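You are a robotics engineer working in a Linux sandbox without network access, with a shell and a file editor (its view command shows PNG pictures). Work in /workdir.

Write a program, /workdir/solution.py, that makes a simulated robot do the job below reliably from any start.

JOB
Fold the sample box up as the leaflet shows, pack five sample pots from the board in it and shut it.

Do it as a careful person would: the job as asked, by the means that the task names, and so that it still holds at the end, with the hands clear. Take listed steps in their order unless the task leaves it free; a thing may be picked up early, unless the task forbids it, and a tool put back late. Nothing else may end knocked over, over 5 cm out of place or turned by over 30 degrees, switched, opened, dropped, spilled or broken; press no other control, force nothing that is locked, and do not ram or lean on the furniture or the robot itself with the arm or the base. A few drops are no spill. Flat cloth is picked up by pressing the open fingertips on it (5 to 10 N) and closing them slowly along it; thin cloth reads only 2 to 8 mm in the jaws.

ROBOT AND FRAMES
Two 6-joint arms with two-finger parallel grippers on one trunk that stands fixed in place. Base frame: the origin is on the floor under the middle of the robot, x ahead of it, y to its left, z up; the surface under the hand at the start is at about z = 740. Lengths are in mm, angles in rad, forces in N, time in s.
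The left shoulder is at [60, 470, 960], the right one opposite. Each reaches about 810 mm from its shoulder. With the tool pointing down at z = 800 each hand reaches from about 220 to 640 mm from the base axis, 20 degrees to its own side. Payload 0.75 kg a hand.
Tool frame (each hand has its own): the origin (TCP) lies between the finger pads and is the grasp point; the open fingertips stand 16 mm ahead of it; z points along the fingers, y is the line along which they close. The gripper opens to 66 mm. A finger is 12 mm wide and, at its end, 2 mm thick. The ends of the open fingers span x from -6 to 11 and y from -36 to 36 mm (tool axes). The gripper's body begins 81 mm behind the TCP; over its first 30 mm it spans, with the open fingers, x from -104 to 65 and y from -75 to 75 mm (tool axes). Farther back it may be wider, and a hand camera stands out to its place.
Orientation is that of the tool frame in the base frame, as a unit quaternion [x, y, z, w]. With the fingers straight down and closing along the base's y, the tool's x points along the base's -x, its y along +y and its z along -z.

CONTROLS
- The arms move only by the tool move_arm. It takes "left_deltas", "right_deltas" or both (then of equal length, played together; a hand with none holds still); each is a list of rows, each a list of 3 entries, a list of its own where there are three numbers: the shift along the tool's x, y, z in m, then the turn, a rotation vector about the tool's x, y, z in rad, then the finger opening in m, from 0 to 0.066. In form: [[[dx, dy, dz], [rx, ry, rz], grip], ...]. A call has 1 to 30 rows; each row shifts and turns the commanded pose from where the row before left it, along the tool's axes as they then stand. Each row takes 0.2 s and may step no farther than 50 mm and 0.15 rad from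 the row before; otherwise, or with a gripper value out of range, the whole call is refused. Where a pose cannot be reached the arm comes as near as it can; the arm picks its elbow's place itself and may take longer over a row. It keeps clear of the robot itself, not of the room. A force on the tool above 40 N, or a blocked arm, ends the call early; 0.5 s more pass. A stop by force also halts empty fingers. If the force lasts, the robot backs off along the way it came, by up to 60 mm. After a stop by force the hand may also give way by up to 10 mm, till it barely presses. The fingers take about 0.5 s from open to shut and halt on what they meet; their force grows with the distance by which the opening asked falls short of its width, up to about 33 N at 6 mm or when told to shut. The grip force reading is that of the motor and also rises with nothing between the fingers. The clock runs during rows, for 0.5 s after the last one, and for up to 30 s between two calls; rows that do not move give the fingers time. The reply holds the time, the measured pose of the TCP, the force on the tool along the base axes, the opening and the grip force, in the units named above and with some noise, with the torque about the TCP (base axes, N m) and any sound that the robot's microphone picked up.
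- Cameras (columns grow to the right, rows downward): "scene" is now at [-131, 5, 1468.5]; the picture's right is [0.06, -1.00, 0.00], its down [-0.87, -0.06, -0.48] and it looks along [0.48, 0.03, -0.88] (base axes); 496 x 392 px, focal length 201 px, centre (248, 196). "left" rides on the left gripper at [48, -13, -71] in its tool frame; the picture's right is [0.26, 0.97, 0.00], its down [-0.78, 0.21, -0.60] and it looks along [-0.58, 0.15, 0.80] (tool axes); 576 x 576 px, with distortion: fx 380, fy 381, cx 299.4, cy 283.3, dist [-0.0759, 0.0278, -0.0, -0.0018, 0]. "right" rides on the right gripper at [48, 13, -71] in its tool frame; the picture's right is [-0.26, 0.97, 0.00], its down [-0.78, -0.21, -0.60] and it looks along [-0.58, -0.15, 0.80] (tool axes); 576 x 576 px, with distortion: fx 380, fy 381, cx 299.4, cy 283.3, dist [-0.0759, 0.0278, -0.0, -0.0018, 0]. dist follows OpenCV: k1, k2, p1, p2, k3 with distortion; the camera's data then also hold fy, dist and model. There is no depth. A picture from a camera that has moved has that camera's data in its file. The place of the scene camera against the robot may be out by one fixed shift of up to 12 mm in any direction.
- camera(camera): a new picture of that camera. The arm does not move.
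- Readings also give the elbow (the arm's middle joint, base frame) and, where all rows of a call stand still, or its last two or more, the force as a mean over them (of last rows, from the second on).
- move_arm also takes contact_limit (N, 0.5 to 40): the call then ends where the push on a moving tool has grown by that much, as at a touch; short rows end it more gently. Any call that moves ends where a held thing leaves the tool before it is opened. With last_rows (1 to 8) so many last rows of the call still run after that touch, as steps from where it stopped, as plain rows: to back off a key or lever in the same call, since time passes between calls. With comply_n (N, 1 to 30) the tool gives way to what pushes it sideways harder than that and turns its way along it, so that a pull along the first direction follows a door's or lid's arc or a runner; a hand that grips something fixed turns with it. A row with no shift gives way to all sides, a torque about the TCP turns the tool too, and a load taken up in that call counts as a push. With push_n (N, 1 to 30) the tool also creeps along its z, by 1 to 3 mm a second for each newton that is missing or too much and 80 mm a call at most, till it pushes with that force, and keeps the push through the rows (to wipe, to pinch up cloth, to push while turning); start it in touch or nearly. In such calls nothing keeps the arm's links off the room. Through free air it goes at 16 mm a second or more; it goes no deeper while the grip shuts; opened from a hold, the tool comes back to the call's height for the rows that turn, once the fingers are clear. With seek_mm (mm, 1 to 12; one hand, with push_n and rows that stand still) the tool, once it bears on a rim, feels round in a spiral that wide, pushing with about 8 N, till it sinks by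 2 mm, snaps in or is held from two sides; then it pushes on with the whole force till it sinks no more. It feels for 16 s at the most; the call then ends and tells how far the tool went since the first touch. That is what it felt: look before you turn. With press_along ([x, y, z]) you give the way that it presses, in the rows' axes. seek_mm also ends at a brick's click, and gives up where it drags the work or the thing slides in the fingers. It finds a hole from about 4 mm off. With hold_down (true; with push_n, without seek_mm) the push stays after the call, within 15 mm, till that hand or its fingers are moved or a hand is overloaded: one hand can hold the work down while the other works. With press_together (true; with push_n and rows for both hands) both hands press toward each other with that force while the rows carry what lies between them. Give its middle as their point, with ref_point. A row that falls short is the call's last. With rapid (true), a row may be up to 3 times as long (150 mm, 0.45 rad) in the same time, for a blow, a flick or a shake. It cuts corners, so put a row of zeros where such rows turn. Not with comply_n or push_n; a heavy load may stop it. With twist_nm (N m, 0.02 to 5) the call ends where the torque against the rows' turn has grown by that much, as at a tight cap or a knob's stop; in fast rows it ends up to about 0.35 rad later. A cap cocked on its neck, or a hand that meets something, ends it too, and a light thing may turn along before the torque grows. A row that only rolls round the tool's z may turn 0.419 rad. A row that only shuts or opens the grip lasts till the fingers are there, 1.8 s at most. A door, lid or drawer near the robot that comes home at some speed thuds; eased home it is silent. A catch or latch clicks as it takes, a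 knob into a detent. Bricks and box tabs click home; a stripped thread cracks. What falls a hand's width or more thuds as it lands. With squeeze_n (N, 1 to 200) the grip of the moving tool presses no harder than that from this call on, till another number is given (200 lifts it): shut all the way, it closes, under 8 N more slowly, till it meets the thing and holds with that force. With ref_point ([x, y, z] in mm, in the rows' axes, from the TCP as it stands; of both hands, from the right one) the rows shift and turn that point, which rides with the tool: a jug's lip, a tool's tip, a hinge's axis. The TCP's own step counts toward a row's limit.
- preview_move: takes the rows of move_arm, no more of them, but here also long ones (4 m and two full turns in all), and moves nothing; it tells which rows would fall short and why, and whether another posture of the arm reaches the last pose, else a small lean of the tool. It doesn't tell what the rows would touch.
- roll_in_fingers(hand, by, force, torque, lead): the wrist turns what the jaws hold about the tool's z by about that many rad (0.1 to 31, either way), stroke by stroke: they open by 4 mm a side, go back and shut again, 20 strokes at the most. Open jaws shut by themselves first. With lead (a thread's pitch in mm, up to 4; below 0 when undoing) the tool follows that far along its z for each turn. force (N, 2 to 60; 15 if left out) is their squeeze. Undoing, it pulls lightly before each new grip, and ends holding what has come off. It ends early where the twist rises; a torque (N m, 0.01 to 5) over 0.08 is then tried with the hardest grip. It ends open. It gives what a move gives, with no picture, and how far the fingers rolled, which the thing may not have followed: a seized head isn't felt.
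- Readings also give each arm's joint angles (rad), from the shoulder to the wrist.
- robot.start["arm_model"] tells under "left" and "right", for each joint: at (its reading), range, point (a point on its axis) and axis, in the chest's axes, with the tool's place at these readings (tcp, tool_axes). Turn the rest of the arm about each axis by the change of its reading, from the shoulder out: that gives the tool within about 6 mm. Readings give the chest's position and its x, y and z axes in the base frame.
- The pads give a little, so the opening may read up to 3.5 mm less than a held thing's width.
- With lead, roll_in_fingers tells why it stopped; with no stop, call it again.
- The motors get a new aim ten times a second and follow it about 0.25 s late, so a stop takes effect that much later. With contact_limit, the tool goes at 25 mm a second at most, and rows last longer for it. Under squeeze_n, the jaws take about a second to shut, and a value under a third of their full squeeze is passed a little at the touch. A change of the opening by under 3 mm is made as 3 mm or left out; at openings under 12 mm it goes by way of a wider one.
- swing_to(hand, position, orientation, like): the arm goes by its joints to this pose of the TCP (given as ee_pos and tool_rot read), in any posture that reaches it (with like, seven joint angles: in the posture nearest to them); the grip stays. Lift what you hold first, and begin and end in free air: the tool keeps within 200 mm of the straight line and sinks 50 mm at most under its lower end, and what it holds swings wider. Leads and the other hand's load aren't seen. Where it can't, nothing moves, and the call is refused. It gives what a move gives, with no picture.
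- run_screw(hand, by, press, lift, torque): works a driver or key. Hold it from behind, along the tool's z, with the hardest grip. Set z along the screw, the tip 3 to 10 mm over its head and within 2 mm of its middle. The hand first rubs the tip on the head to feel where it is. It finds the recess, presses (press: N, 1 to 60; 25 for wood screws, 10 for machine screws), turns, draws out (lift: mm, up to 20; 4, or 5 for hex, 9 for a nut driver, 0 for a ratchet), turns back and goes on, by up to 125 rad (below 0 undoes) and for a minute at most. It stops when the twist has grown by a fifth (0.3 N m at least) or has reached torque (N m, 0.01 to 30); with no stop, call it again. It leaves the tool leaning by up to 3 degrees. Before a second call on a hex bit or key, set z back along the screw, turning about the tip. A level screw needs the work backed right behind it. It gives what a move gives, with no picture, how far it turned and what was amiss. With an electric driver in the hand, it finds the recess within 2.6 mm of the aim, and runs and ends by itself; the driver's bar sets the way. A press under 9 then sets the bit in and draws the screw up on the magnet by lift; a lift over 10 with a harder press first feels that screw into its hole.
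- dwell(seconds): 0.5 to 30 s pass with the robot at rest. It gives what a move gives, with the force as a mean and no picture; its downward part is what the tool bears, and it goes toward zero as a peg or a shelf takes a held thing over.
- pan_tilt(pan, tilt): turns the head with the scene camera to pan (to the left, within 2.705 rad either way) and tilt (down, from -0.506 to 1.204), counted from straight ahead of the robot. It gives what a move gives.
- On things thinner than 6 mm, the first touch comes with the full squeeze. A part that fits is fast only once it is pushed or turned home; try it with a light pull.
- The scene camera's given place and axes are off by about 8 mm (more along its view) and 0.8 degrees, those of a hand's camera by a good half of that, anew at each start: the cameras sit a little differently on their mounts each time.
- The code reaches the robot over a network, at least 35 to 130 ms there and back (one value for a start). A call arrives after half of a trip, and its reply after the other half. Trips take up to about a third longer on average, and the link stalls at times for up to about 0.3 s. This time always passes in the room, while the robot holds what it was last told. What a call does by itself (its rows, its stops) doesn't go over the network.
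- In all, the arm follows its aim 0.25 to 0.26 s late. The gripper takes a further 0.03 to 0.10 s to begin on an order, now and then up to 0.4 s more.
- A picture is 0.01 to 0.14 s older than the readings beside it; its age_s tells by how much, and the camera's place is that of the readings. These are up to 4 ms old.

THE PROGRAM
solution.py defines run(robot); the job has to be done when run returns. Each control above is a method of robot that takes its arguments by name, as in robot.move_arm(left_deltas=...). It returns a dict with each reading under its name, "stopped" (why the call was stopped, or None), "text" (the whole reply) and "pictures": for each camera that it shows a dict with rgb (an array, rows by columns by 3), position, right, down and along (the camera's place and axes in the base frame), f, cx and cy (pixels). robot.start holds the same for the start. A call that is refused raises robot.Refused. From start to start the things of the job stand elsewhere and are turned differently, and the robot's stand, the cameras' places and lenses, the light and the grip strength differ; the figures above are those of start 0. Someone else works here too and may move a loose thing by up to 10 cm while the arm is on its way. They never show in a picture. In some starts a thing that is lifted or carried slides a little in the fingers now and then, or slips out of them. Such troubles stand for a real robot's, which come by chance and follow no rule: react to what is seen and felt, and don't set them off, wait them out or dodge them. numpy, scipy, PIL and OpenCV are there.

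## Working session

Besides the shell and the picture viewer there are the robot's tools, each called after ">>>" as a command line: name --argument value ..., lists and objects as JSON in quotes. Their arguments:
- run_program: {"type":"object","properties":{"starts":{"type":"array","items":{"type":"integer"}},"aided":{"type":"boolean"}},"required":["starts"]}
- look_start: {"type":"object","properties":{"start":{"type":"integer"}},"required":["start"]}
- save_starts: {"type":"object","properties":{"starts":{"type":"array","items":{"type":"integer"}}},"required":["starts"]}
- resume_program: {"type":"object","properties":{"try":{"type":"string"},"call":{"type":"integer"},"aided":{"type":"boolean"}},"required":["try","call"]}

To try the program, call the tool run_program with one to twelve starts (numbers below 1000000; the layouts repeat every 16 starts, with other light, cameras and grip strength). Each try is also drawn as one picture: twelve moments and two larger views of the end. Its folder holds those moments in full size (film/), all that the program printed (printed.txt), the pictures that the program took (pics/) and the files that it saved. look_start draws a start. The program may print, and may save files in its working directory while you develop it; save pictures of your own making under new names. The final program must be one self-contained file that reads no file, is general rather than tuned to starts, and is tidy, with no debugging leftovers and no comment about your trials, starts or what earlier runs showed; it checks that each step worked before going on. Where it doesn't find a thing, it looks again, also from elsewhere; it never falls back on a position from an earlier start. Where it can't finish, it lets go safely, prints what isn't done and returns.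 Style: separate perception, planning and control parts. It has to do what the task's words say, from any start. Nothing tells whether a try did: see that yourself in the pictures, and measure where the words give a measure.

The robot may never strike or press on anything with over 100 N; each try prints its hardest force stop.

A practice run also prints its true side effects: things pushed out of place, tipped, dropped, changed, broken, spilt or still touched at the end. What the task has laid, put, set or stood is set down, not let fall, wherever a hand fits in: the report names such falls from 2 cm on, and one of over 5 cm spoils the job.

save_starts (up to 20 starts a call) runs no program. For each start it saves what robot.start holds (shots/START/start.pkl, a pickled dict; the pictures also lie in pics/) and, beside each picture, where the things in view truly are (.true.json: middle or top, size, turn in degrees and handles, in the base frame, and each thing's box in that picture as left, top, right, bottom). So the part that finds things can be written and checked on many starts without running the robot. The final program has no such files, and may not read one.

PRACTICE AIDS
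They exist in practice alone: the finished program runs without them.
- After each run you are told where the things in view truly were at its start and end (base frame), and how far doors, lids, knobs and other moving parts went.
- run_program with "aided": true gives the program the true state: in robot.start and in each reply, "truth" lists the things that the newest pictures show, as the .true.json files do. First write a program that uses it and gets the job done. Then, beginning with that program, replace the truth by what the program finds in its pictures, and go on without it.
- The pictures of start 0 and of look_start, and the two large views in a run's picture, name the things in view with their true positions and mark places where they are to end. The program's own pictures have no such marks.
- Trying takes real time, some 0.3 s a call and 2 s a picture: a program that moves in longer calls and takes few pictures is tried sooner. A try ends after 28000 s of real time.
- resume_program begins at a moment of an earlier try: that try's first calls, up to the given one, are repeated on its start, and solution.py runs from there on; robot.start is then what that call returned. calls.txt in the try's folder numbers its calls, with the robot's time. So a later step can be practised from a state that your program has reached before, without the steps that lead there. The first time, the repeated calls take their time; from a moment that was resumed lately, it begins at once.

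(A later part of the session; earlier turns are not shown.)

```bash
cd /workdir; sed -n 430,843p src/c_plan.py
```

```text
        ways.append(Way(strokes, FRONT, ({'back wall': 90, 'lid': 65},), cost=abs(lean) / 5, leading=LID))
    return tuple(ways)


@functools.cache
def lid_ways():
    """Ways for the hand behind: one finger sweeps back wall and lid over, and the other ends as a stop behind the wall.

    The lid is bent from low down, so that the wall stands before the wings come down on the ears."""
    ways, walls = [], ramp(40, 90, 5)
    rising = np.r_[vectors(0, [235, 225, 210], [100, 102, 105]), vectors(0, 74 + 170 * cosd(walls), CARD / 2 + 170 * sind(walls))]
    sliding, bending = ramp(rising[-1], (0, 75.5, 87), 14), ramp((0, 75.5, 87), (0, 33, 85), 5)
    points = np.r_[rising, sliding, bending]
    tilts = np.r_[np.full(len(rising), 20), np.linspace(20, 42, len(sliding) + 1)[1:], np.full(len(bending), 42)]
    gaps = np.r_[np.linspace(20, FULL_GAP, len(rising)), np.full(len(sliding) + len(bending), FULL_GAP)]
    behind = vectors(0, [79, 76, 74, 73.5], 40)
    _, across, up = (lid_top(28, 54) - behind).T
    for flip, lean in itertools.product((1, -1), (0, -15, 15, -28, 28)):
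        sweep = Stroke.of_tip(points, hand_rot(90, tilts, lean, flip), gaps, -flip)
        stop = Stroke.of_tip(behind, hand_rot(90, np.degrees(np.arctan2(up, -across)), lean, flip), np.hypot(across, up), flip)
        strokes = {'descend': sweep[[0] * 5].shifted(vectors(0, 0, np.linspace(100, 0, 5))), 'sweep': sweep + stop,
                   'leave': stop.onward(12 * Y, 4) + stop.shifted(12 * Y).onward(70 * Z, 18)}
        ways.append(Way(strokes, (), ({}, {'back wall': 90}, SHUT), cost=abs(lean) / 5, leading=LID, partners=tuck_ways()))
    return tuple(ways)


SHUT = dict.fromkeys(LID, 90.0)
BACK_PEAK = 96.0
HOLD_SPOTS = {'rear of base': grid([-50, -25, 0, 25, 50], [30, 48], [CARD]),
              'middle of base': grid([-60, -40, -20, 0, 20, 40, 60], [-22, -8, 6, 20], [CARD]),
              'wall top': grid([-80, -40, 0, 40, 80], [-70.5], [52.4])}


def hold_spots(way):
    return np.concatenate([spots for name, spots in HOLD_SPOTS.items() if name in way.held_on])


def plan_hold(hand, world, way, others):
    """The best pose in which a hand can press the box on the table while the other hand takes its way."""
    spots = hold_spots(way)
    spot, lean, roll = grid(np.arange(len(spots)), [0, 15, 28, 36, 44], [0, 45, 90, 135, 180, -135, -90, -45]).T
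    points = world.box.frame.out(spots[spot.astype(int)])
    poses = Stroke.of_tip(points, leaning(hand, points, lean, roll))
    joints = solve_arm(hand, poses.tcp, poses.rot)
    spare, cost = joint_room(hand, joints), lean / 8 + np.linalg.norm(spots, axis=1)[spot.astype(int)] / 40 + np.abs(joints[:, 5])
    for stage in (*way.stages, None):
        left = np.flatnonzero(spare >= 0)
        if not len(left):
            return None, -np.inf
        balls = Arm(hand, joints[left]).balls(0.0)
        spare[left] = np.minimum(spare[left], room_between(balls, others) if stage is None else ball_room(balls, world.bent(stage), way.held_on))
    best = np.argmax(np.where(spare >= 0, np.minimum(spare, AMPLE) - cost, -np.inf))
    return (poses[int(best)], spare[best]) if spare[best] >= 0 else (None, -np.inf)


def rim_room(world, stages):
    """The mm that the moving panels have to spare from the other things while they pass through these stages."""
    rim = np.concatenate([world.box.bent(stage).rim(25, stage) for stage in stages])
    rim = rim[rim[:, 2] > TABLE_Z + 2 * CARD]
    return min(solid.distance(rim).min() for solid in world.fixtures()) - BODY_MARGIN if len(rim) else np.inf


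def partner_room(plan, world, others):
    """The mm that the hand with this plan has to spare, from the other arm as well."""
    if plan is None:
        return -np.inf
    path = plan.way.outline.placed(world.box.frame)
    balls = Arm(plan.hand, solve_arm(plan.hand, path.tcp, path.rot)).balls(path.gap)
    return min(plan.merit + plan.way.cost, room_between(balls, others).min() + HAND_MARGIN / 2)


def choose(ways, world, enough=np.inf, hands=HANDS):
    """The best plan that these ways offer where the box now is, or the first with enough room; None if there is none."""
    ranked, box_room = [], rim_room(world, ways[0].stages)
    for way, hand in itertools.product(ways, hands) if box_room >= 0 else ():
        path = way.outline.placed(world.box.frame)
        joints = solve_arm(hand, path.tcp, path.rot)
        spare = min(joint_room(hand, joints).min(), box_room, AMPLE, *-3 * TABLE.distance(path.tip[path.tip[:, 2] < TABLE_Z + 5]))
        if spare >= 0 and np.abs(np.diff(joints, axis=0)).max() < np.pi:
            ranked.append((spare - way.cost, spare, way, hand, joints))
    best, partners = None, {}
    for merit, spare, way, hand, joints in sorted(ranked, key=lambda entry: -entry[0]):
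        if best and (best.merit >= merit or best.merit + best.way.cost >= enough):
            break
        balls, hold = Arm(hand, joints).balls(way.outline.gap), None
        spare = min(spare, *(ball_room(balls, world.bent(stage), way.touching, way.leading).min() for stage in way.stages))
        if way.held_on and spare >= 0:
            hold, hold_room = plan_hold(OTHER[hand], world, way, balls)
            spare = min(spare, hold_room)
        if way.partners and spare >= 0:
            if hand not in partners:
                partners[hand] = choose(way.partners, world, enough, [OTHER[hand]])
            spare = min(spare, partner_room(partners[hand], world, Arm(hand, joints[-5]).balls(FULL_GAP)))
        if spare >= 0 and (not best or spare - way.cost > best.merit):
            best = Plan(way, hand, spare - way.cost, hold, partners.get(hand))
    return best


# ======================================================================================================================
# Planning: where the box has to stand for a step, and how it gets there
# ======================================================================================================================

MAP_CORNER, MAP_CELL, MAP_SIZE, MAP_HEIGHTS = np.array([-150.0, -700.0]), 5.0, np.array([250, 350]), (2, 40, 130)
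YAW_TO_MM, PASSING_ROOM, GOOD_ROOM, HOLDER_REACH, FAR_AWAY = 3.0, 14.0, 8.0, 700.0, (5000, 0, 0)
REACH_RADII, REACH_YAWS = np.arange(100, 900, 20.0), np.arange(-180, 181, 7.5)


def thinned(points, spacing):
    """One low and one high point, at most, of each square of this size."""
    points = vectors(*points[:, :2].T, np.take(MAP_HEIGHTS, points[:, 2] > 20))
    return points[np.unique(np.round(points / spacing), axis=0, return_index=True)[1]]


def place_gaps(places, place):
    """How far each of the places is from one place, with turns counted as mm."""
    return np.hypot(np.linalg.norm(places[:, :2] - place[:2], axis=1), YAW_TO_MM * wrap(places[:, 2] - place[2]))


class Floor:
    """Where on the table the box has room and can be held, and the shortest ways to there.

    It keeps to places that it can leave again once both side walls stand."""

    def __init__(self, world):
        cells = MAP_CORNER + MAP_CELL * grid(*map(np.arange, MAP_SIZE))
        layers = [np.min([solid.distance(vectors(*cells.T, TABLE_Z + height)) for solid in world.fixtures()], axis=0)
                  for height in MAP_HEIGHTS]
        self.map = np.array([layer - MAP_CELL * distance_transform_edt(layer < 0) for layer in np.reshape(layers, (-1, *MAP_SIZE))])
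        may_turn = bool(grip_ways(world.box)[0][0].touching)
        walled = world.box.bent(ROLLED).rim(20, SIDES if may_turn else ())
        self.rim = thinned(world.box.frame.into(np.r_[world.box.rim(20), walled[world.box.frame.into(walled)[:, 1] < 74]]), 14)
        here, self.step = world.box.place, 15.0 if may_turn else 6.0
        axes = [now + self.step * np.arange(min(0, np.ceil((low - now) / self.step)), max(0, (high - now) // self.step) + 1)
                for now, (low, high) in zip(here, [(280, 660), (-150, 600)])]
        axes.append(here[2] + np.arange(0, 360 if may_turn else 1, self.step / YAW_TO_MM))
        self.places, self.shape = grid(*axes), list(map(len, axes))
        self.start = int(np.argmin(np.linalg.norm(self.places - here, axis=1)))
        self.room, overhang = self.survey(self.rim, self.places)
        self.grip = np.max([self.grip_room(ways) for ways in grip_ways(world.box)], axis=0)
        self.toll = (1 + np.maximum(PASSING_ROOM - self.room, 0) / 2 + np.maximum(30 - self.room, 0) / 30 + overhang / 100
                     + np.maximum(GOOD_ROOM - self.grip, 0))
        self.explore()

    def grip_room(self, ways):
        """For each place, a guess at the room for a hand that holds the box in one of these ways."""
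        body = ways[0].outline.tip[-1] * (1, 1, 0) + vectors(*grid((-60, 0, 60), (-45, 45)).T, MAP_HEIGHTS[2])
        return np.minimum(reach_at(ways, self.places), self.survey(body, self.places)[0] - 20)

    def work_room(self, box, way, places):
        """For each place, a guess at the room that the raised panels and the hand leave in a step."""
        rim = box.frame.into(np.concatenate([box.bent(stage).rim(25, stage) for stage in way.stages]))
        wrists = way.outline.tcp - 90 * way.outline.rot[..., 2]
        return np.minimum(self.survey(thinned(rim[rim[:, 2] > 20], 20), places)[0] - BODY_MARGIN,
                          self.survey(thinned(wrists, 30), places)[0] - 35)

    def survey(self, rim, places):
        """For each place, the mm between points of the box and the other things, and how far they overhang the table."""
        rooms, overhangs = [], []
        for some in np.array_split(places, len(places) // 4000 + 1):
            points = rim[:, :2] @ np.swapaxes(turn(2, some[:, 2])[:, :2, :2], 1, 2) + some[:, None, :2]
            cells = np.clip(np.round((points - MAP_CORNER) / MAP_CELL).astype(int), 0, MAP_SIZE - 1)
            rooms.append(self.map[np.searchsorted(MAP_HEIGHTS, rim[:, 2]), cells[..., 0], cells[..., 1]].min(-1, initial=99))
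            overhangs.append((np.abs(points - TABLE.frame.origin[:2]) - TABLE.half[:2]).max((1, 2), initial=0))
        return np.concatenate(rooms), np.concatenate(overhangs)

    def explore(self):
        """Finds the ways. Where the box has too little room now, it may go only where it gets more."""
        leeway = place_gaps(self.places, self.places[self.start]) / 25 - 3
        free = np.all([room >= np.minimum(room[self.start] + leeway, 2) for room in (self.room, self.grip)], axis=0)
        nodes = np.arange(len(free)).reshape(self.shape)
        pairs = [(nodes[1:], nodes[:-1], 1), (nodes[:, 1:], nodes[:, :-1], 1), (nodes[1:, 1:], nodes[:-1, :-1], 1.4),
                 (nodes[1:, :-1], nodes[:-1, 1:], 1.4), (nodes, np.roll(nodes, 1, axis=2), 1)]
        one, other, length = (np.concatenate([np.broadcast_to(pair[i], pair[0].shape).ravel() for pair in pairs]) for i in range(3))
        kept, tolls = free[one] & free[other], self.step * length * (self.toll[one] + self.toll[other]) / 2
        links = coo_matrix((tolls[kept], (one[kept], other[kept])), (len(free),) * 2)
        self.lengths, self.before = dijkstra(links, directed=False, indices=self.start, return_predecessors=True)

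    def shun(self, place):
        self.toll += 40 * np.exp(-(place_gaps(self.places, place) / 40) ** 2)
        self.explore()

    def path_to(self, node):
        """Places from where the box is to one of the places, in as few straight legs as cost no more than that way."""
        nodes = [node]
        while nodes[0] != self.start:
            nodes.insert(0, self.before[nodes[0]])
        corners, scale = self.places[nodes], np.array([1, 1, YAW_TO_MM])
        corners[:, 2] = np.unwrap(corners[:, 2], period=360)
        path, first, tolls = [corners[:1]], 0, self.toll.reshape(self.shape)
        while first < len(nodes) - 1:
            for last in range(len(nodes) - 1, first, -1):
                leg = ramp(corners[first] * scale, corners[last] * scale, 12) / scale
                passed = map_coordinates(tolls, ((leg - self.places[0]) * scale / self.step).T, order=1, mode='grid-wrap')
                allowed = self.toll[nodes[first + 1:last + 1]]
                if passed.max() <= allowed.max() + 0.5 and (passed - 1).sum() <= (allowed - 1).sum() + 2:
                    break
            path.append(leg)
            first = last
        return np.concatenate(path)


@functools.cache
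def reach_table(ways):
    """The room that an arm has in the best of these ways, by distance and yaw of the box as seen from its shoulder."""
    places = grid(SHOULDER['left'][0] + REACH_RADII, SHOULDER['left'][1:2], REACH_YAWS)
    rots, origins = turn(2, places[:, 2:]), vectors(places[:, :1], places[:, 1:2], TABLE_Z)
    best = np.full(len(places), -40.0)
    for way in sorted(ways, key=lambda way: way.cost):
        marks, chosen = np.c_[way.outline.tcp, 200 * way.outline.rot.reshape(-1, 9)], [0]
        for _ in range(6):
            chosen.append(np.argmax(cdist(marks, marks[chosen]).min(-1)))
        poses, open_ = way.outline[sorted(chosen)], best < AMPLE - way.cost
        joints = solve_arm('left', rotate(rots[open_], poses.tcp) + origins[open_], rots[open_] @ poses.rot)
        spare = np.where(np.ptp(joints[..., 3:], axis=1).max(-1) < 3.6, joint_room('left', joints).min(-1), -40)
        best[open_] = np.maximum(best[open_], np.minimum(spare, 2 * AMPLE) - way.cost)
    return best.reshape(len(REACH_RADII), -1)


def reach_at(ways, places, hands=HANDS):
    """A quick guess at the merit of the best plan for each of many places of the box."""
    best = np.full(len(places), -np.inf)
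    for hand in hands:
        x, y = (places[:, :2] - SHOULDER[hand][:2]).T
        at = [(np.hypot(x, y) - REACH_RADII[0]) / np.diff(REACH_RADII)[0],
              (wrap(places[:, 2] - np.degrees(np.arctan2(y, x))) - REACH_YAWS[0]) / np.diff(REACH_YAWS)[0]]
        merit = map_coordinates(reach_table(ways), at, order=1, mode='nearest')
        if ways[0].held_on:
            spots = hold_spots(ways[0])[:, :2] @ np.swapaxes(turn(2, places[:, 2])[:, :2, :2], 1, 2) + places[:, None, :2]
            merit = np.minimum(merit, HOLDER_REACH - np.linalg.norm(spots - SHOULDER[OTHER[hand]][:2], axis=-1).min(-1))
        if ways[0].partners:
            merit = np.minimum(merit, reach_at(ways[0].partners, places, [OTHER[hand]]))
        best = np.maximum(best, merit)
    return best


def best_station(floor, world, agenda, tries=60):
    """The place of the floor from which most of the coming steps can be done. The agenda lists groups of steps in order."""
    def worth(merits):
        total, onward, merits = 0.0, True, iter(merits)
        for group in agenda:
            group = np.array([next(merits) for _ in group])
            total = total + onward * (np.clip(group / GOOD_ROOM, 0, 1) * (1 + np.clip(group, 0, AMPLE) / 100)).sum(0)
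            onward = onward & (group >= GOOD_ROOM).all(0)
        return total

    steps, nodes = sum(agenda, []), np.flatnonzero(np.isfinite(floor.lengths))
    places = floor.places[nodes]
    tolls = floor.lengths[nodes] / 1500 + sum(np.maximum(1 - room[nodes] / PASSING_ROOM, 0) for room in (floor.room, floor.grip))
    guesses, stages = [], itertools.accumulate((step.result for step in steps), Box.bent, initial=world.box)
    for step, box in zip(steps, stages):
        guesses.append(np.minimum(reach_at(step.ways(box), places), floor.work_room(box, step.ways(box)[0], places)))
    guesses = np.array(guesses)
    hopes, best, best_worth = np.where(worth(guesses) > 0, worth(guesses) - tolls, -np.inf), None, -np.inf
    for attempt in range(tries):
        at = np.argmax(hopes)
        if hopes[at] <= best_worth + attempt / tries:
            break
        merits, there = np.full(len(steps), -1.0), world.at(places[at])
        for number, step in enumerate(steps):
            hoped = np.r_[merits[:number], guesses[number:, at]]
            if worth(hoped) > worth(np.r_[merits[:number], -1, hoped[number + 1:]]):
                plan = choose(step.ways(there.box), there, AMPLE - 5)
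                merits[number] = max(plan.merit, 0.5) if plan else -1
            there = there.bent(step.result)
        if worth(merits) > 0 and worth(merits) - tolls[at] > best_worth:
            best, best_worth = nodes[at], worth(merits) - tolls[at]
        gaps = place_gaps(places, places[at])
        hopes -= (hopes[at] - worth(merits) + tolls[at]) * np.exp(-(gaps / 70) ** 2)
        hopes[gaps < 25] = -np.inf
    return best


def plan_slide(world, path):
    """The hold with which the box can be moved farthest along a path, and the part of the path that it allows."""
    best, rots = (1, np.inf, None), turn(2, path[:, 2])
    for way, hand in itertools.product(sum(grip_ways(world.box), ()), HANDS):
        held = way.strokes['hold'][-1].placed(way.frame)
        joints = solve_arm(hand, rotate(rots, held.tcp) + vectors(*path[:, :2].T, TABLE_Z), rots @ held.rot)
        spare = np.where(np.abs(np.diff(joints, axis=0, prepend=joints[:1])).max(-1) < 0.6, joint_room(hand, joints), -1)
        if spare[:2].min() < 0 or not choose([way], world.at(path[0]), hands=[hand]):
            continue
        spare = np.minimum(spare, ball_room(Arm(hand, joints).balls(34.0), world.at(FAR_AWAY)))
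        for count in range(np.argmax(np.r_[spare, -1] < 0), 1, -1):
            merit = min(spare[:count].min(), AMPLE) - way.cost
            if (count, merit) > best[:2] and choose([way], world.at(path[count - 1]), hands=[hand]):
                best = (count, merit, Plan(way, hand, merit))
    return best[2], path[:best[0]]


def plan_station(world, agenda, snags=()):
    """A path to the best place for the coming steps, along which the box can be held all the way; or None."""
    floor = Floor(world)
    for snag in snags:
        floor.shun(snag)
    for _ in range(5):
        node = best_station(floor, world, agenda)
        if node is None:
            break
        path = rest = floor.path_to(node)
        while len(rest) > 1 and (count := len(plan_slide(world, rest)[1])) > 1:
            rest = rest[count - 1:]
        if len(rest) == 1:
            return path
        floor.shun(rest[:3][-1])
    return None


@dataclass
class Step:
    """A step of the folding: the panels that it moves, the angles at which it leaves them, and the least that will do."""
    name: str
    kind: str
    panels: tuple
    result: dict
    least: dict

    def ways(self, box):
        for_panel = {'flap': flap_ways, 'ear': ear_ways, 'wall': wall_ways}
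        if self.kind in for_panel:
            return for_panel[self.kind](self.panels[0])
        if self.kind == 'back':
            return back_ways(*(4 * round(box.angles[name] / 4) for name in self.panels))
        return {'front': front_ways, 'lid': lid_ways}[self.kind]()

    def holds(self, box):
        return all(box.angles[name] >= least for name, least in self.least.items())


def flap_step(name, angle):
    return Step(name, 'flap', (name,), {name: angle}, {name: angle - 15})


FOLDING = [[flap_step(name, 86.0) for name in SIDES],
           [Step(name, 'ear', (name,), {name: 85.0, PANELS[name].parent: 80.0}, {name: 76}) for name in PANELS if 'ear' in name],
           [Step(f'{name} upright', 'wall', (name,), {name: 85.0}, {name: 78}) for name in SIDES],
           [Step('front wall', 'front', ('front wall', 'inner wall'), ROLLED, dict.fromkeys(FRONT[:3], 78))],
           [flap_step('left lid wing', 100.0), flap_step('right lid wing', 100.0), flap_step('lid flap', 66.0)],
           [Step('back wall', 'back', ('back wall', 'lid'), {'back wall': 41.0, 'lid': 2.0}, {'back wall': 30})]]
CLOSING = [[Step('lid', 'lid', ('back wall', 'lid', 'lid flap'), SHUT, {'back wall': 80, 'lid': 80})]]


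# ======================================================================================================================
# Planning: the pots
# ======================================================================================================================

POT_SPOTS = np.array([(-52, 27), (52, 27), (0, 0), (-52, -27), (52, -27)], float)
GRIP_HEADINGS, GRIP_LEANS = np.arange(-180, 180, 15.0), np.array([0.0, -12, 12, -24, 24, -34, 34])
GRIP_HEIGHT, HOVER, RELEASE_GAP = 18.0, 80.0, 49.0


@dataclass
class Carry:
    """A hand, the feet of a pot before and after it is carried, and the poses of the hand as seen from each."""
    hand: str
    start: np.ndarray
    goal: np.ndarray
    pick: Stroke
    place: Stroke
    merit: float


def pot_grips(gap):
    headings, leans = grid(GRIP_HEADINGS, GRIP_LEANS).T
    return Stroke.of_pads(GRIP_HEIGHT * Z, hand_rot(headings, 0, leans), gap)


def rate_grips(hand, foot, gap, world):
    """The merit of each grip on a pot that stands here, by heading and lean."""
    grips = pot_grips(gap).shifted(foot)
    joints = solve_arm(hand, grips.tcp + np.linspace(0, HOVER, 3)[:, None, None] * Z, grips.rot)
    spare = np.where(np.ptp(joints, axis=0).max(-1) < 1, joint_room(hand, joints).min(0), -1)
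    reached = spare >= 0
    if reached.any():
        spare[reached] = np.minimum(spare[reached], ball_room(Arm(hand, joints[:, reached]).balls(gap), world).min(0))
    merit = np.where(spare >= 0, np.minimum(spare, AMPLE) - np.abs(joints[0, :, 5]), -np.inf)
    return merit.reshape(len(GRIP_HEADINGS), -1) - np.abs(GRIP_LEANS) / 4


def plan_carry(hand, world, start, goal):
    """The pot keeps upright if the hand leans alike at both ends."""
    world = world.without(start)
    picks, places = rate_grips(hand, start, FULL_GAP, world), rate_grips(hand, goal, RELEASE_GAP, world)
    merits = np.minimum(picks.max(0), places.max(0))
    lean = int(np.argmax(merits))
    pick, place = (int(np.argmax(rated[:, lean])) * len(GRIP_LEANS) + lean for rated in (picks, places))
    return Carry(hand, start, goal, pot_grips(FULL_GAP)[pick], pot_grips(RELEASE_GAP)[place], merits[lean])


def plan_packing(world):
    """The next carry: of a pot into the box, or else to a free place where the arm nearer to the box can take it over."""
    def distance(hand, point):
        return np.linalg.norm(point[:2] - SHOULDER[hand][:2])

    free = [world.box.frame.out([*spot, CARD]) for spot in POT_SPOTS
            if all(np.linalg.norm(spot - taken) > 2 * POT_RADIUS + 3 for taken in world.packed)]
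    near, far = sorted(HANDS, key=lambda hand: distance(hand, world.box.frame.origin))
    pots, fallback = sorted(world.pots, key=lambda pot: distance(near, pot)), []
    for hand, pot in itertools.product((near, far), pots):
        for goal in sorted(free, key=lambda goal: -distance(OTHER[hand], goal)):
            fallback.append(plan_carry(hand, world, pot, goal))
            if fallback[-1].merit >= GOOD_ROOM:
                return fallback[-1]
    solids = [*world.things()[1:], *world.box.solids().values()]
    stops = [world.foot(x, y) for x, y in grid(np.arange(270, 600, 25.0), np.arange(-200, 250, 25.0))]
    stops = [stop for stop in stops if min(solid.distance(stop + 10 * Z) for solid in solids) > 2.6 * POT_RADIUS
             and np.ptp([world.foot(*stop[:2] + 1.3 * POT_RADIUS * way)[2] for way in grid((-1, 1), (-1, 1))]) == 0]
    for stop in sorted(stops, key=lambda stop: max(distance(hand, stop) for hand in HANDS))[:12] if pots else ():
        onward = max((plan_carry(near, world, stop, goal).merit for goal in free), default=-np.inf)
        relay = plan_carry(far, world, pots[0], stop)
        fallback.append(replace(relay, merit=min(relay.merit, onward)))
        if fallback[-1].merit >= GOOD_ROOM:
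            break
    best = max(fallback, key=lambda carry: carry.merit, default=None)
    return best if best and np.isfinite(best.merit) else None
```

```bash
cd /workdir; cat src/d_control.py; sed -n 1,200p src/e_job.py
```

```text
# ======================================================================================================================
# Control
# ======================================================================================================================

SAG = np.array([0.0, 2.1, 2.0, 6.0, 3.0, 0.0]) / 1000
FRICTION = np.array([0.3, 5.6, 4.5, 2.3, 3.3, 2.5]) / 1000
FRICTION_PER_LOAD = np.array([0.0, 1.0, 1.0, 5.0, 3.0, 0.0]) / 1000
ROW_SHIFT, ROW_TURN, ROW_JOINT, ROWS_PER_CALL, MOST_PAUSES, MOST_ERROR = 42.0, 0.14, 0.17, 30, 8, 9.0


@dataclass
class Servo:
    """What is known of one arm: the joint angles ordered and aimed at, and the way that each joint last went."""
    ordered: np.ndarray
    aim: np.ndarray
    grip: float
    drift: np.ndarray = field(default_factory=lambda: np.zeros(6))


class Rig:
    """Moves the soft arms to true poses, allowing for their calibration, sag, friction and load."""

    def __init__(self, robot):
        self.robot, self.reading, self.clicks = robot, robot.start, 0
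        self.calibration = first_calibrations(robot.start)
        self.servo = {hand: Servo(self.read_joints(hand), self.read_joints(hand), self.gap(hand)) for hand in HANDS}

    def forget_calibration(self):
        self.calibration = first_calibrations(self.robot.start)

    def read_joints(self, hand):
        return read_joints(self.reading, hand)

    def joints(self, hand):
        return self.read_joints(hand) + self.calibration[hand].joints

    def gap(self, hand):
        return read_gap(self.reading, hand)

    def balls(self, hand):
        return Arm(hand, self.joints(hand)).balls(self.gap(hand))[None]

    def force(self, hand):
        return np.array(self.reading[hand + '_ft_force'], float)

    def torque(self, hand):
        return np.array(self.reading[hand + '_torque'], float)

    def pose(self, hand, side=0):
        """Where the hand truly is, as a stroke of one pose."""
        arm, gap = Arm(hand, self.joints(hand)), self.gap(hand)
        tip = arm.tcp + self.calibration[hand].shift + arm.rot @ fingertip(arm.rot, side, gap)
        return Stroke.of_tip(tip, arm.rot, gap, side, self.servo[hand].grip)

    def locate(self, hand, stroke):
        """Where the point of the hand truly is that the stroke's last pose has as its tip."""
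        now = self.pose(hand)
        return now.tcp[0] + now.rot[0] @ stroke.rot[-1].T @ (stroke.tip[-1] - stroke.tcp[-1])

    def within_reach(self, hand, stroke):
        return joint_room(hand, solve_arm(hand, stroke.tcp - self.calibration[hand].shift, stroke.rot)) > -15

    def follow(self, hand, stroke, **options):
        """Plays a stroke; tells whether it ran to its end."""
        calibration = self.calibration[hand]
        if not self.within_reach(hand, stroke).all():
            raise Trouble(f'a pose is beyond the reach of the {hand} arm')
        joints = solve_arm(hand, stroke.tcp - calibration.shift, stroke.rot)
        load = Arm(hand, joints).torques(stroke.tip - calibration.shift, stroke.force)
        return self.follow_joints(hand, joints, stroke.grip, load, **options)

    def follow_joints(self, hand, joints, grips, load=0.0, carrying=False, **options):
        """Unless a thing is being carried, it is no reason to stop that the fingers lose touch."""
        servo, other = self.servo[hand], self.servo[OTHER[hand]]
        orders, grips = self.orders_for(hand, joints, load), np.broadcast_to(grips, len(joints))
        done, pauses = 0, 0
        while done < len(orders):
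            rows, served, kept = [], [], other.ordered
            for number in range(done, len(orders)):
                more = self.rows_between(hand, servo.ordered, orders[number], grips[number])
                if len(rows) + len(more) > ROWS_PER_CALL and rows:
                    break
                rows, served = rows + more, served + [number] * len(more)
                servo.ordered, servo.grip = orders[number], float(grips[number])
            done = served[-1] + 1
            if not self.call('move_arm', **{hand + '_deltas': rows}, **options):
                row, pauses = re.search(r'row (\d+).*left the tool', self.reading['stopped']), pauses + 1
                if carrying or not row or pauses > MOST_PAUSES:
                    return False
                self.restore(OTHER[hand], kept)
                done = min(served[int(row[1]) - 1] + 1, len(orders) - 1)
        return True

    def orders_for(self, hand, joints, load):
        servo, aims = self.servo[hand], joints - self.calibration[hand].joints
        weights = Arm(hand, joints).weight_torques()
        orders = aims + load / JOINT_STIFFNESS - SAG * weights
        for aim, order, weight in zip(aims, orders, weights):
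            servo.drift, servo.aim = np.clip(servo.drift + (aim - servo.aim) / 0.004, -1, 1), aim
            order += servo.drift * (FRICTION + FRICTION_PER_LOAD * np.abs(weight))
        return np.clip(orders, JOINT_RANGE[:, 0] + 0.002, JOINT_RANGE[:, 1] - 0.002)

    def restore(self, hand, order):
        """Gives a hand back the order that a stop has taken from it."""
        servo = self.servo[hand]
        rows, servo.ordered = self.rows_between(hand, servo.ordered, order, servo.grip), order
        self.call('move_arm', **{hand + '_deltas': rows})

    @staticmethod
    def rows_between(hand, start, end, grip):
        for count in itertools.count(max(1, int(np.ceil(np.abs(end - start).max() / ROW_JOINT)))):
            arm = Arm(hand, np.linspace(start, end, count + 1))
            back = np.swapaxes(arm.rot[:-1], 1, 2)
            shifts, turns = rotate(back, np.diff(arm.tcp, axis=0)), to_rotvec(back @ arm.rot[1:])
            if np.linalg.norm(shifts, axis=1).max() <= ROW_SHIFT and np.linalg.norm(turns, axis=1).max() <= ROW_TURN:
                return [[list(shift / 1000), list(by), float(grip) / 1000] for shift, by in zip(shifts, turns)]

    def call(self, control, **arguments):
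        try:
            self.reading = getattr(self.robot, control)(**arguments)
        except self.robot.Refused as refusal:
            for hand in HANDS:
                self.lose_step(hand)
            raise Trouble(f'{control} was refused: {refusal}') from None
        self.clicks += str(self.reading.get('heard')).count('click')
        if self.reading['stopped']:
            for hand in HANDS:
                self.lose_step(hand)
        return not self.reading['stopped']

    def lose_step(self, hand):
        """After a stop the robot holds the arm where it is, without pushing; its aim is no longer known exactly."""
        self.servo[hand].ordered = self.read_joints(hand) - SAG * Arm(hand, self.joints(hand)).weight_torques()

    def regain_step(self, hand):
        """In free air, sets the robot's aim to the one on record, which rows can only change by steps."""
        arm = Arm(hand, self.servo[hand].ordered)
        with contextlib.suppress(Trouble):
            self.call('swing_to', hand=hand, position=arm.tcp.tolist(), orientation=Rotation.from_matrix(arm.rot).as_quat().tolist(),
                      like=list(self.reading[hand + '_joint angles']))

    def move(self, hand, stroke, **options):
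        if not self.follow(hand, stroke, **options):
            raise Trouble(f'the {hand} hand was stopped: {self.reading["stopped"]}')

    def wait(self, seconds):
        self.call('dwell', seconds=seconds)

    def touch(self, hand, stroke):
        """Follows a stroke that ends on a level surface, and sets the hand's height by it; tells the error found."""
        calibration = self.calibration[hand]
        self.move(hand, stroke)
        error = self.locate(hand, stroke)[2] - stroke.tip[-1, 2]
        if abs(error) > MOST_ERROR:
            raise Trouble(f'the {hand} hand has not come down where it should')
        calibration.shift, self.servo[hand].aim = calibration.shift - Z * error, self.read_joints(hand)
        return error

    def press(self, hand, pose, newtons):
        """Feels for the level surface that the pose names, from just above it, and presses a fingertip on it."""
        calibration, shift = self.calibration[hand], self.calibration[hand].shift
        try:
            error = self.touch(hand, pose[[0] * 3].shifted(vectors(0, 0, [6, 3, 1])) + pose.pushing(-3 * Z))
            error += self.touch(hand, pose[[0, 0]].pushing(-newtons * Z))
            if abs(error) > MOST_ERROR or self.force(hand)[2] < newtons / 4:
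                raise Trouble(f'the {hand} hand does not press where it should')
        except Trouble:
            calibration.shift = shift
            raise

    def picture(self, camera):
        self.wait(0.5)
        reply = self.robot.camera(camera=camera)
        return View(camera, reply['pictures'][camera], self.reading, self.calibration)


# ======================================================================================================================
# The job: looking after the world
# ======================================================================================================================

WELL_SEEN, SEEN, FEW_EDGES, MOVED = 0.6, 0.45, 60, 15.0


class Astray(Trouble):
    """A thing is not where it was; nothing has been touched."""


class NoPot(Astray):
    """There is no pot where one was seen."""


class Bench:
    """Keeps the picture of the world up to date, and moves the hands about in it."""

    def __init__(self, robot):
        self.rig, self.world, self.false_alarm = Rig(robot), None, False

    def travel(self, hand, joints, grip, laden=False):
        rig = self.rig
        route = plan_travel(hand, rig.joints(hand), joints, max(grip, rig.gap(hand)), self.world, rig.balls(OTHER[hand]), laden)
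        if not rig.follow_joints(hand, route, grip, carrying=laden):
            raise Trouble(f'the {hand} arm was stopped on its way: {rig.reading["stopped"]}')

    def park(self, hand):
        if np.abs(self.rig.joints(hand) - park_joints(hand))[:3].max() > 0.1:
            self.travel(hand, park_joints(hand), self.rig.servo[hand].grip)

    def reach(self, hand, stroke, laden=False):
        """Travels to where a stroke begins."""
        joints = solve_arm(hand, stroke.tcp[0] - self.rig.calibration[hand].shift, stroke.rot[0])
        self.travel(hand, joints, stroke.grip[0], laden)
        self.rig.regain_step(hand)

    def withdraw(self, hand):
        """Wherever a hand is at work, it opens a little and draws back along its fingers."""
        rig = self.rig
        now, gap = rig.pose(hand), rig.gap(hand)
        if now.tip[0, 2] < TABLE_Z + 180 and now.rot[0, 2, 2] < 0:
            gaps = np.minimum(gap + np.array([3, 6, 10, 14, 18]), FULL_GAP)
            opened = replace(now[[0] * 5], gap=gaps, grip=gaps).shifted(vectors(0, 0, [0, 1, 2, 3, 4]))
            away = opened + opened.onward(80 * unit(Z - now.rot[0, :, 2]), 12)
            rig.follow(hand, away[:max(1, np.argmin(np.r_[rig.within_reach(hand, away), False]))])
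        rig.regain_step(hand)

    def view(self, hand, points, distance, taken=()):
        rig = self.rig
        joints = plan_view(hand, rig.calibration[hand].seat, points, distance, self.world, rig.balls(OTHER[hand]),
                           rig.joints(hand), taken)
        if joints is None:
            raise Trouble(f'the {hand} camera cannot be brought over the place')
        self.travel(hand, joints, FULL_GAP)
        return rig.picture(hand)

    def survey(self):
        """Finds all things, and calibrates arms and cameras on the flat blank, which must lie still meanwhile."""
        rig = self.rig
        for hand in HANDS:
            rig.regain_step(hand)
            rig.follow_joints(hand, park_joints(hand)[None], FULL_GAP)
        for pan in (None, None, 0.25, -0.2, 0.0):
            if pan is not None:
                rig.call('pan_tilt', pan=pan, tilt=1.05)
            rig.forget_calibration()
            scene = rig.picture('scene')
            blank = find_blank(scene)
            self.world = blank and find_world(scene, blank.box)
            if self.world and self.calibrate_on(blank, scene):
                scene = rig.picture('scene')
                box, share = fit_box(scene, blank.box, ())
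                self.note('survey', share, apart(box, blank.box))
                self.world = find_world(scene, blank.box)
                if self.world and share > SEEN and apart(box, blank.box) < 5:
                    return
        raise Trouble('the blank and the board are not to be found')

    def calibrate_on(self, blank, scene):
        views = [scene]
        for hand in HANDS:
            taken = []
            for distance in (330, 260, 260, 300):
                view = self.view(hand, blank.box.rim(50), distance, taken)
                if not taken:
                    find_mount(view)
                taken.append(view)
                if match_view(view, blank, self.world.fixtures()) > WELL_SEEN:
                    views.append(view)
                    calibrate(views, blank)
            self.park(hand)
            self.note('views', len(views))
            if sum(view.camera == hand for view in views) < 3:
                return False
        return True

    def sight(self, view, reach=0, sweep=0, in_doubt=(), held=()):
        screens = [*self.world.screens(), *held]
        if reach:
            return find_box(view, self.world.box, screens, reach, sweep, in_doubt)
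        return fit_box(view, self.world.box, screens)

    def look(self, in_doubt=()):
        """Finds the box anew, and the angles of the panels in doubt; gives the last view and the box as seen in it."""
        hand = min(HANDS, key=lambda hand: np.linalg.norm(SHOULDER[hand] - self.world.box.frame.origin))
        taken, sights = [], []
        self.park(OTHER[hand])
        while len(sights) < (3 if in_doubt else 1):
            missed = len(taken) - len(sights)
            if missed > 3:
                raise Trouble('the box is not to be seen as it should be')
            if missed % 2 and not sights:
                self.park(hand)
                box, share = self.sight(self.rig.picture('scene'), 130 * (missed + 1) / 2, 60 * missed, in_doubt)
                self.world = self.world.at(box.place) if share > SEEN else self.world
            taken.append(self.view(hand, self.world.box.rim(50), 350, taken))
            box, share = self.sight(taken[-1], 54, 24, in_doubt)
            if share > WELL_SEEN - 0.04 * missed:
                sights.append((taken[-1], box))
                self.world = self.world.at(box.place)
        self.world = self.world.bent(find_angles(sights, self.world.screens(), in_doubt))
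        return sights[-1]

    def pots_in_box(self, view):
        frame = self.world.box.frame
        return [frame.into(foot)[:2] for foot in find_pots(view, frame.origin[:2], (100, 100), CARD) if self.world.in_box(foot)]

    def loose_pots(self, view, middle, reach):
        """The pots outside the box that the view shows near a place, but for those that the box itself would hide."""
        feet = [self.world.foot(x, y) for x, y, _ in find_pots(view, middle, reach, CARD * 2, 0.5) if self.world.may_stand(x, y)]
        return [foot for foot in feet
                if not any(solid.hides(view.frame().origin, foot + POT_HEIGHT * Z) for solid in self.world.box.solids().values())]

    def watch_board(self):
        """Finds the loose pots and their board anew, if the scene shows that they have moved."""
        for hand in HANDS:
            self.park(hand)
        scene, known = self.rig.picture('scene'), self.world.pots
        pots = self.loose_pots(scene, *SEARCHED)[:len(known)]
        if known and len(pots) == len(known) and cdist(pots, known).min(1).max() > MOVED / 2:
            self.world.board = refind_board(scene, self.world.board)
            self.world.pots = [self.world.foot(x, y) for x, y, _ in pots]
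            self.note('BOARD', self.world.board, cdist(pots, known).min(1))

    def take_stock(self, false_pots=()):
        """Finds the pots anew: in the box, then in the scene, then with the hands' cameras from all over the table."""
        def add(view, middle, reach):
            for foot in self.loose_pots(view, middle, reach):
                if (len(self.world.pots) + len(self.world.packed) < POT_COUNT
                        and all(np.linalg.norm(foot - other) > POT_RADIUS for other in [*self.world.pots, *false_pots])):
                    self.world.pots.append(foot)

        packed = self.pots_in_box(self.look()[0])
        self.world = replace(self.world, pots=[], packed=packed)
        for hand in HANDS:
            self.park(hand)
        scene = self.rig.picture('scene')
        self.world.board = refind_board(scene, self.world.board)
        add(scene, *SEARCHED)
        for x, y in [self.world.board[:2], self.world.box.place[:2], *grid((330, 560), (-200, 50, 300, 520))]:
            if len(self.world.pots) + len(self.world.packed) >= POT_COUNT:
                break
            hand = 'left' if y > 0 else 'right'
            self.park(OTHER[hand])
            add(self.view(hand, vectors(*(grid((-90, 90), (-90, 90)) + (x, y)).T, TABLE_Z), 350), (x, y), (190, 190))
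        self.note('stock', len(self.world.pots), len(self.world.packed))


# ======================================================================================================================
# The job: the steps
# ======================================================================================================================

SETTING_TIME, LID_BLOCKED = 6.0, 7.5
ONE_CARD, DOUBLE_WALL, JAMMED, POT_HELD = (1.0, 6.0), (6.5, 17.0), 22.0, (32.0, 46.0)


class Hands(Bench):
    """Does single steps as they were planned, and feels whether they work."""

    def placed(self, plan):
        frame = self.world.box.frame @ plan.way.frame
        return {name: stroke.placed(frame) for name, stroke in plan.way.strokes.items()}

    def confirm(self, hand, held=()):
        """From where the hand is, and past what it holds, sees that the box is still there, and just where."""
        view = self.rig.picture(hand)
        if len(Sighting(view, BoxShape(self.world.box), [*self.world.screens(), *held]).visible()) < FEW_EDGES:
            return
        box, share = self.sight(view, held=held)
        if share < WELL_SEEN:
            box, share = max((box, share), self.sight(view, 40, 16, held=held), key=lambda found: found[1])
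        excused, self.false_alarm = self.false_alarm, False
        if share >= SEEN and apart(box, self.world.box) < 2 * MOVED:
            self.world = self.world.at(box.place)
        elif not excused:
            raise Astray('the box is not where it was')
```

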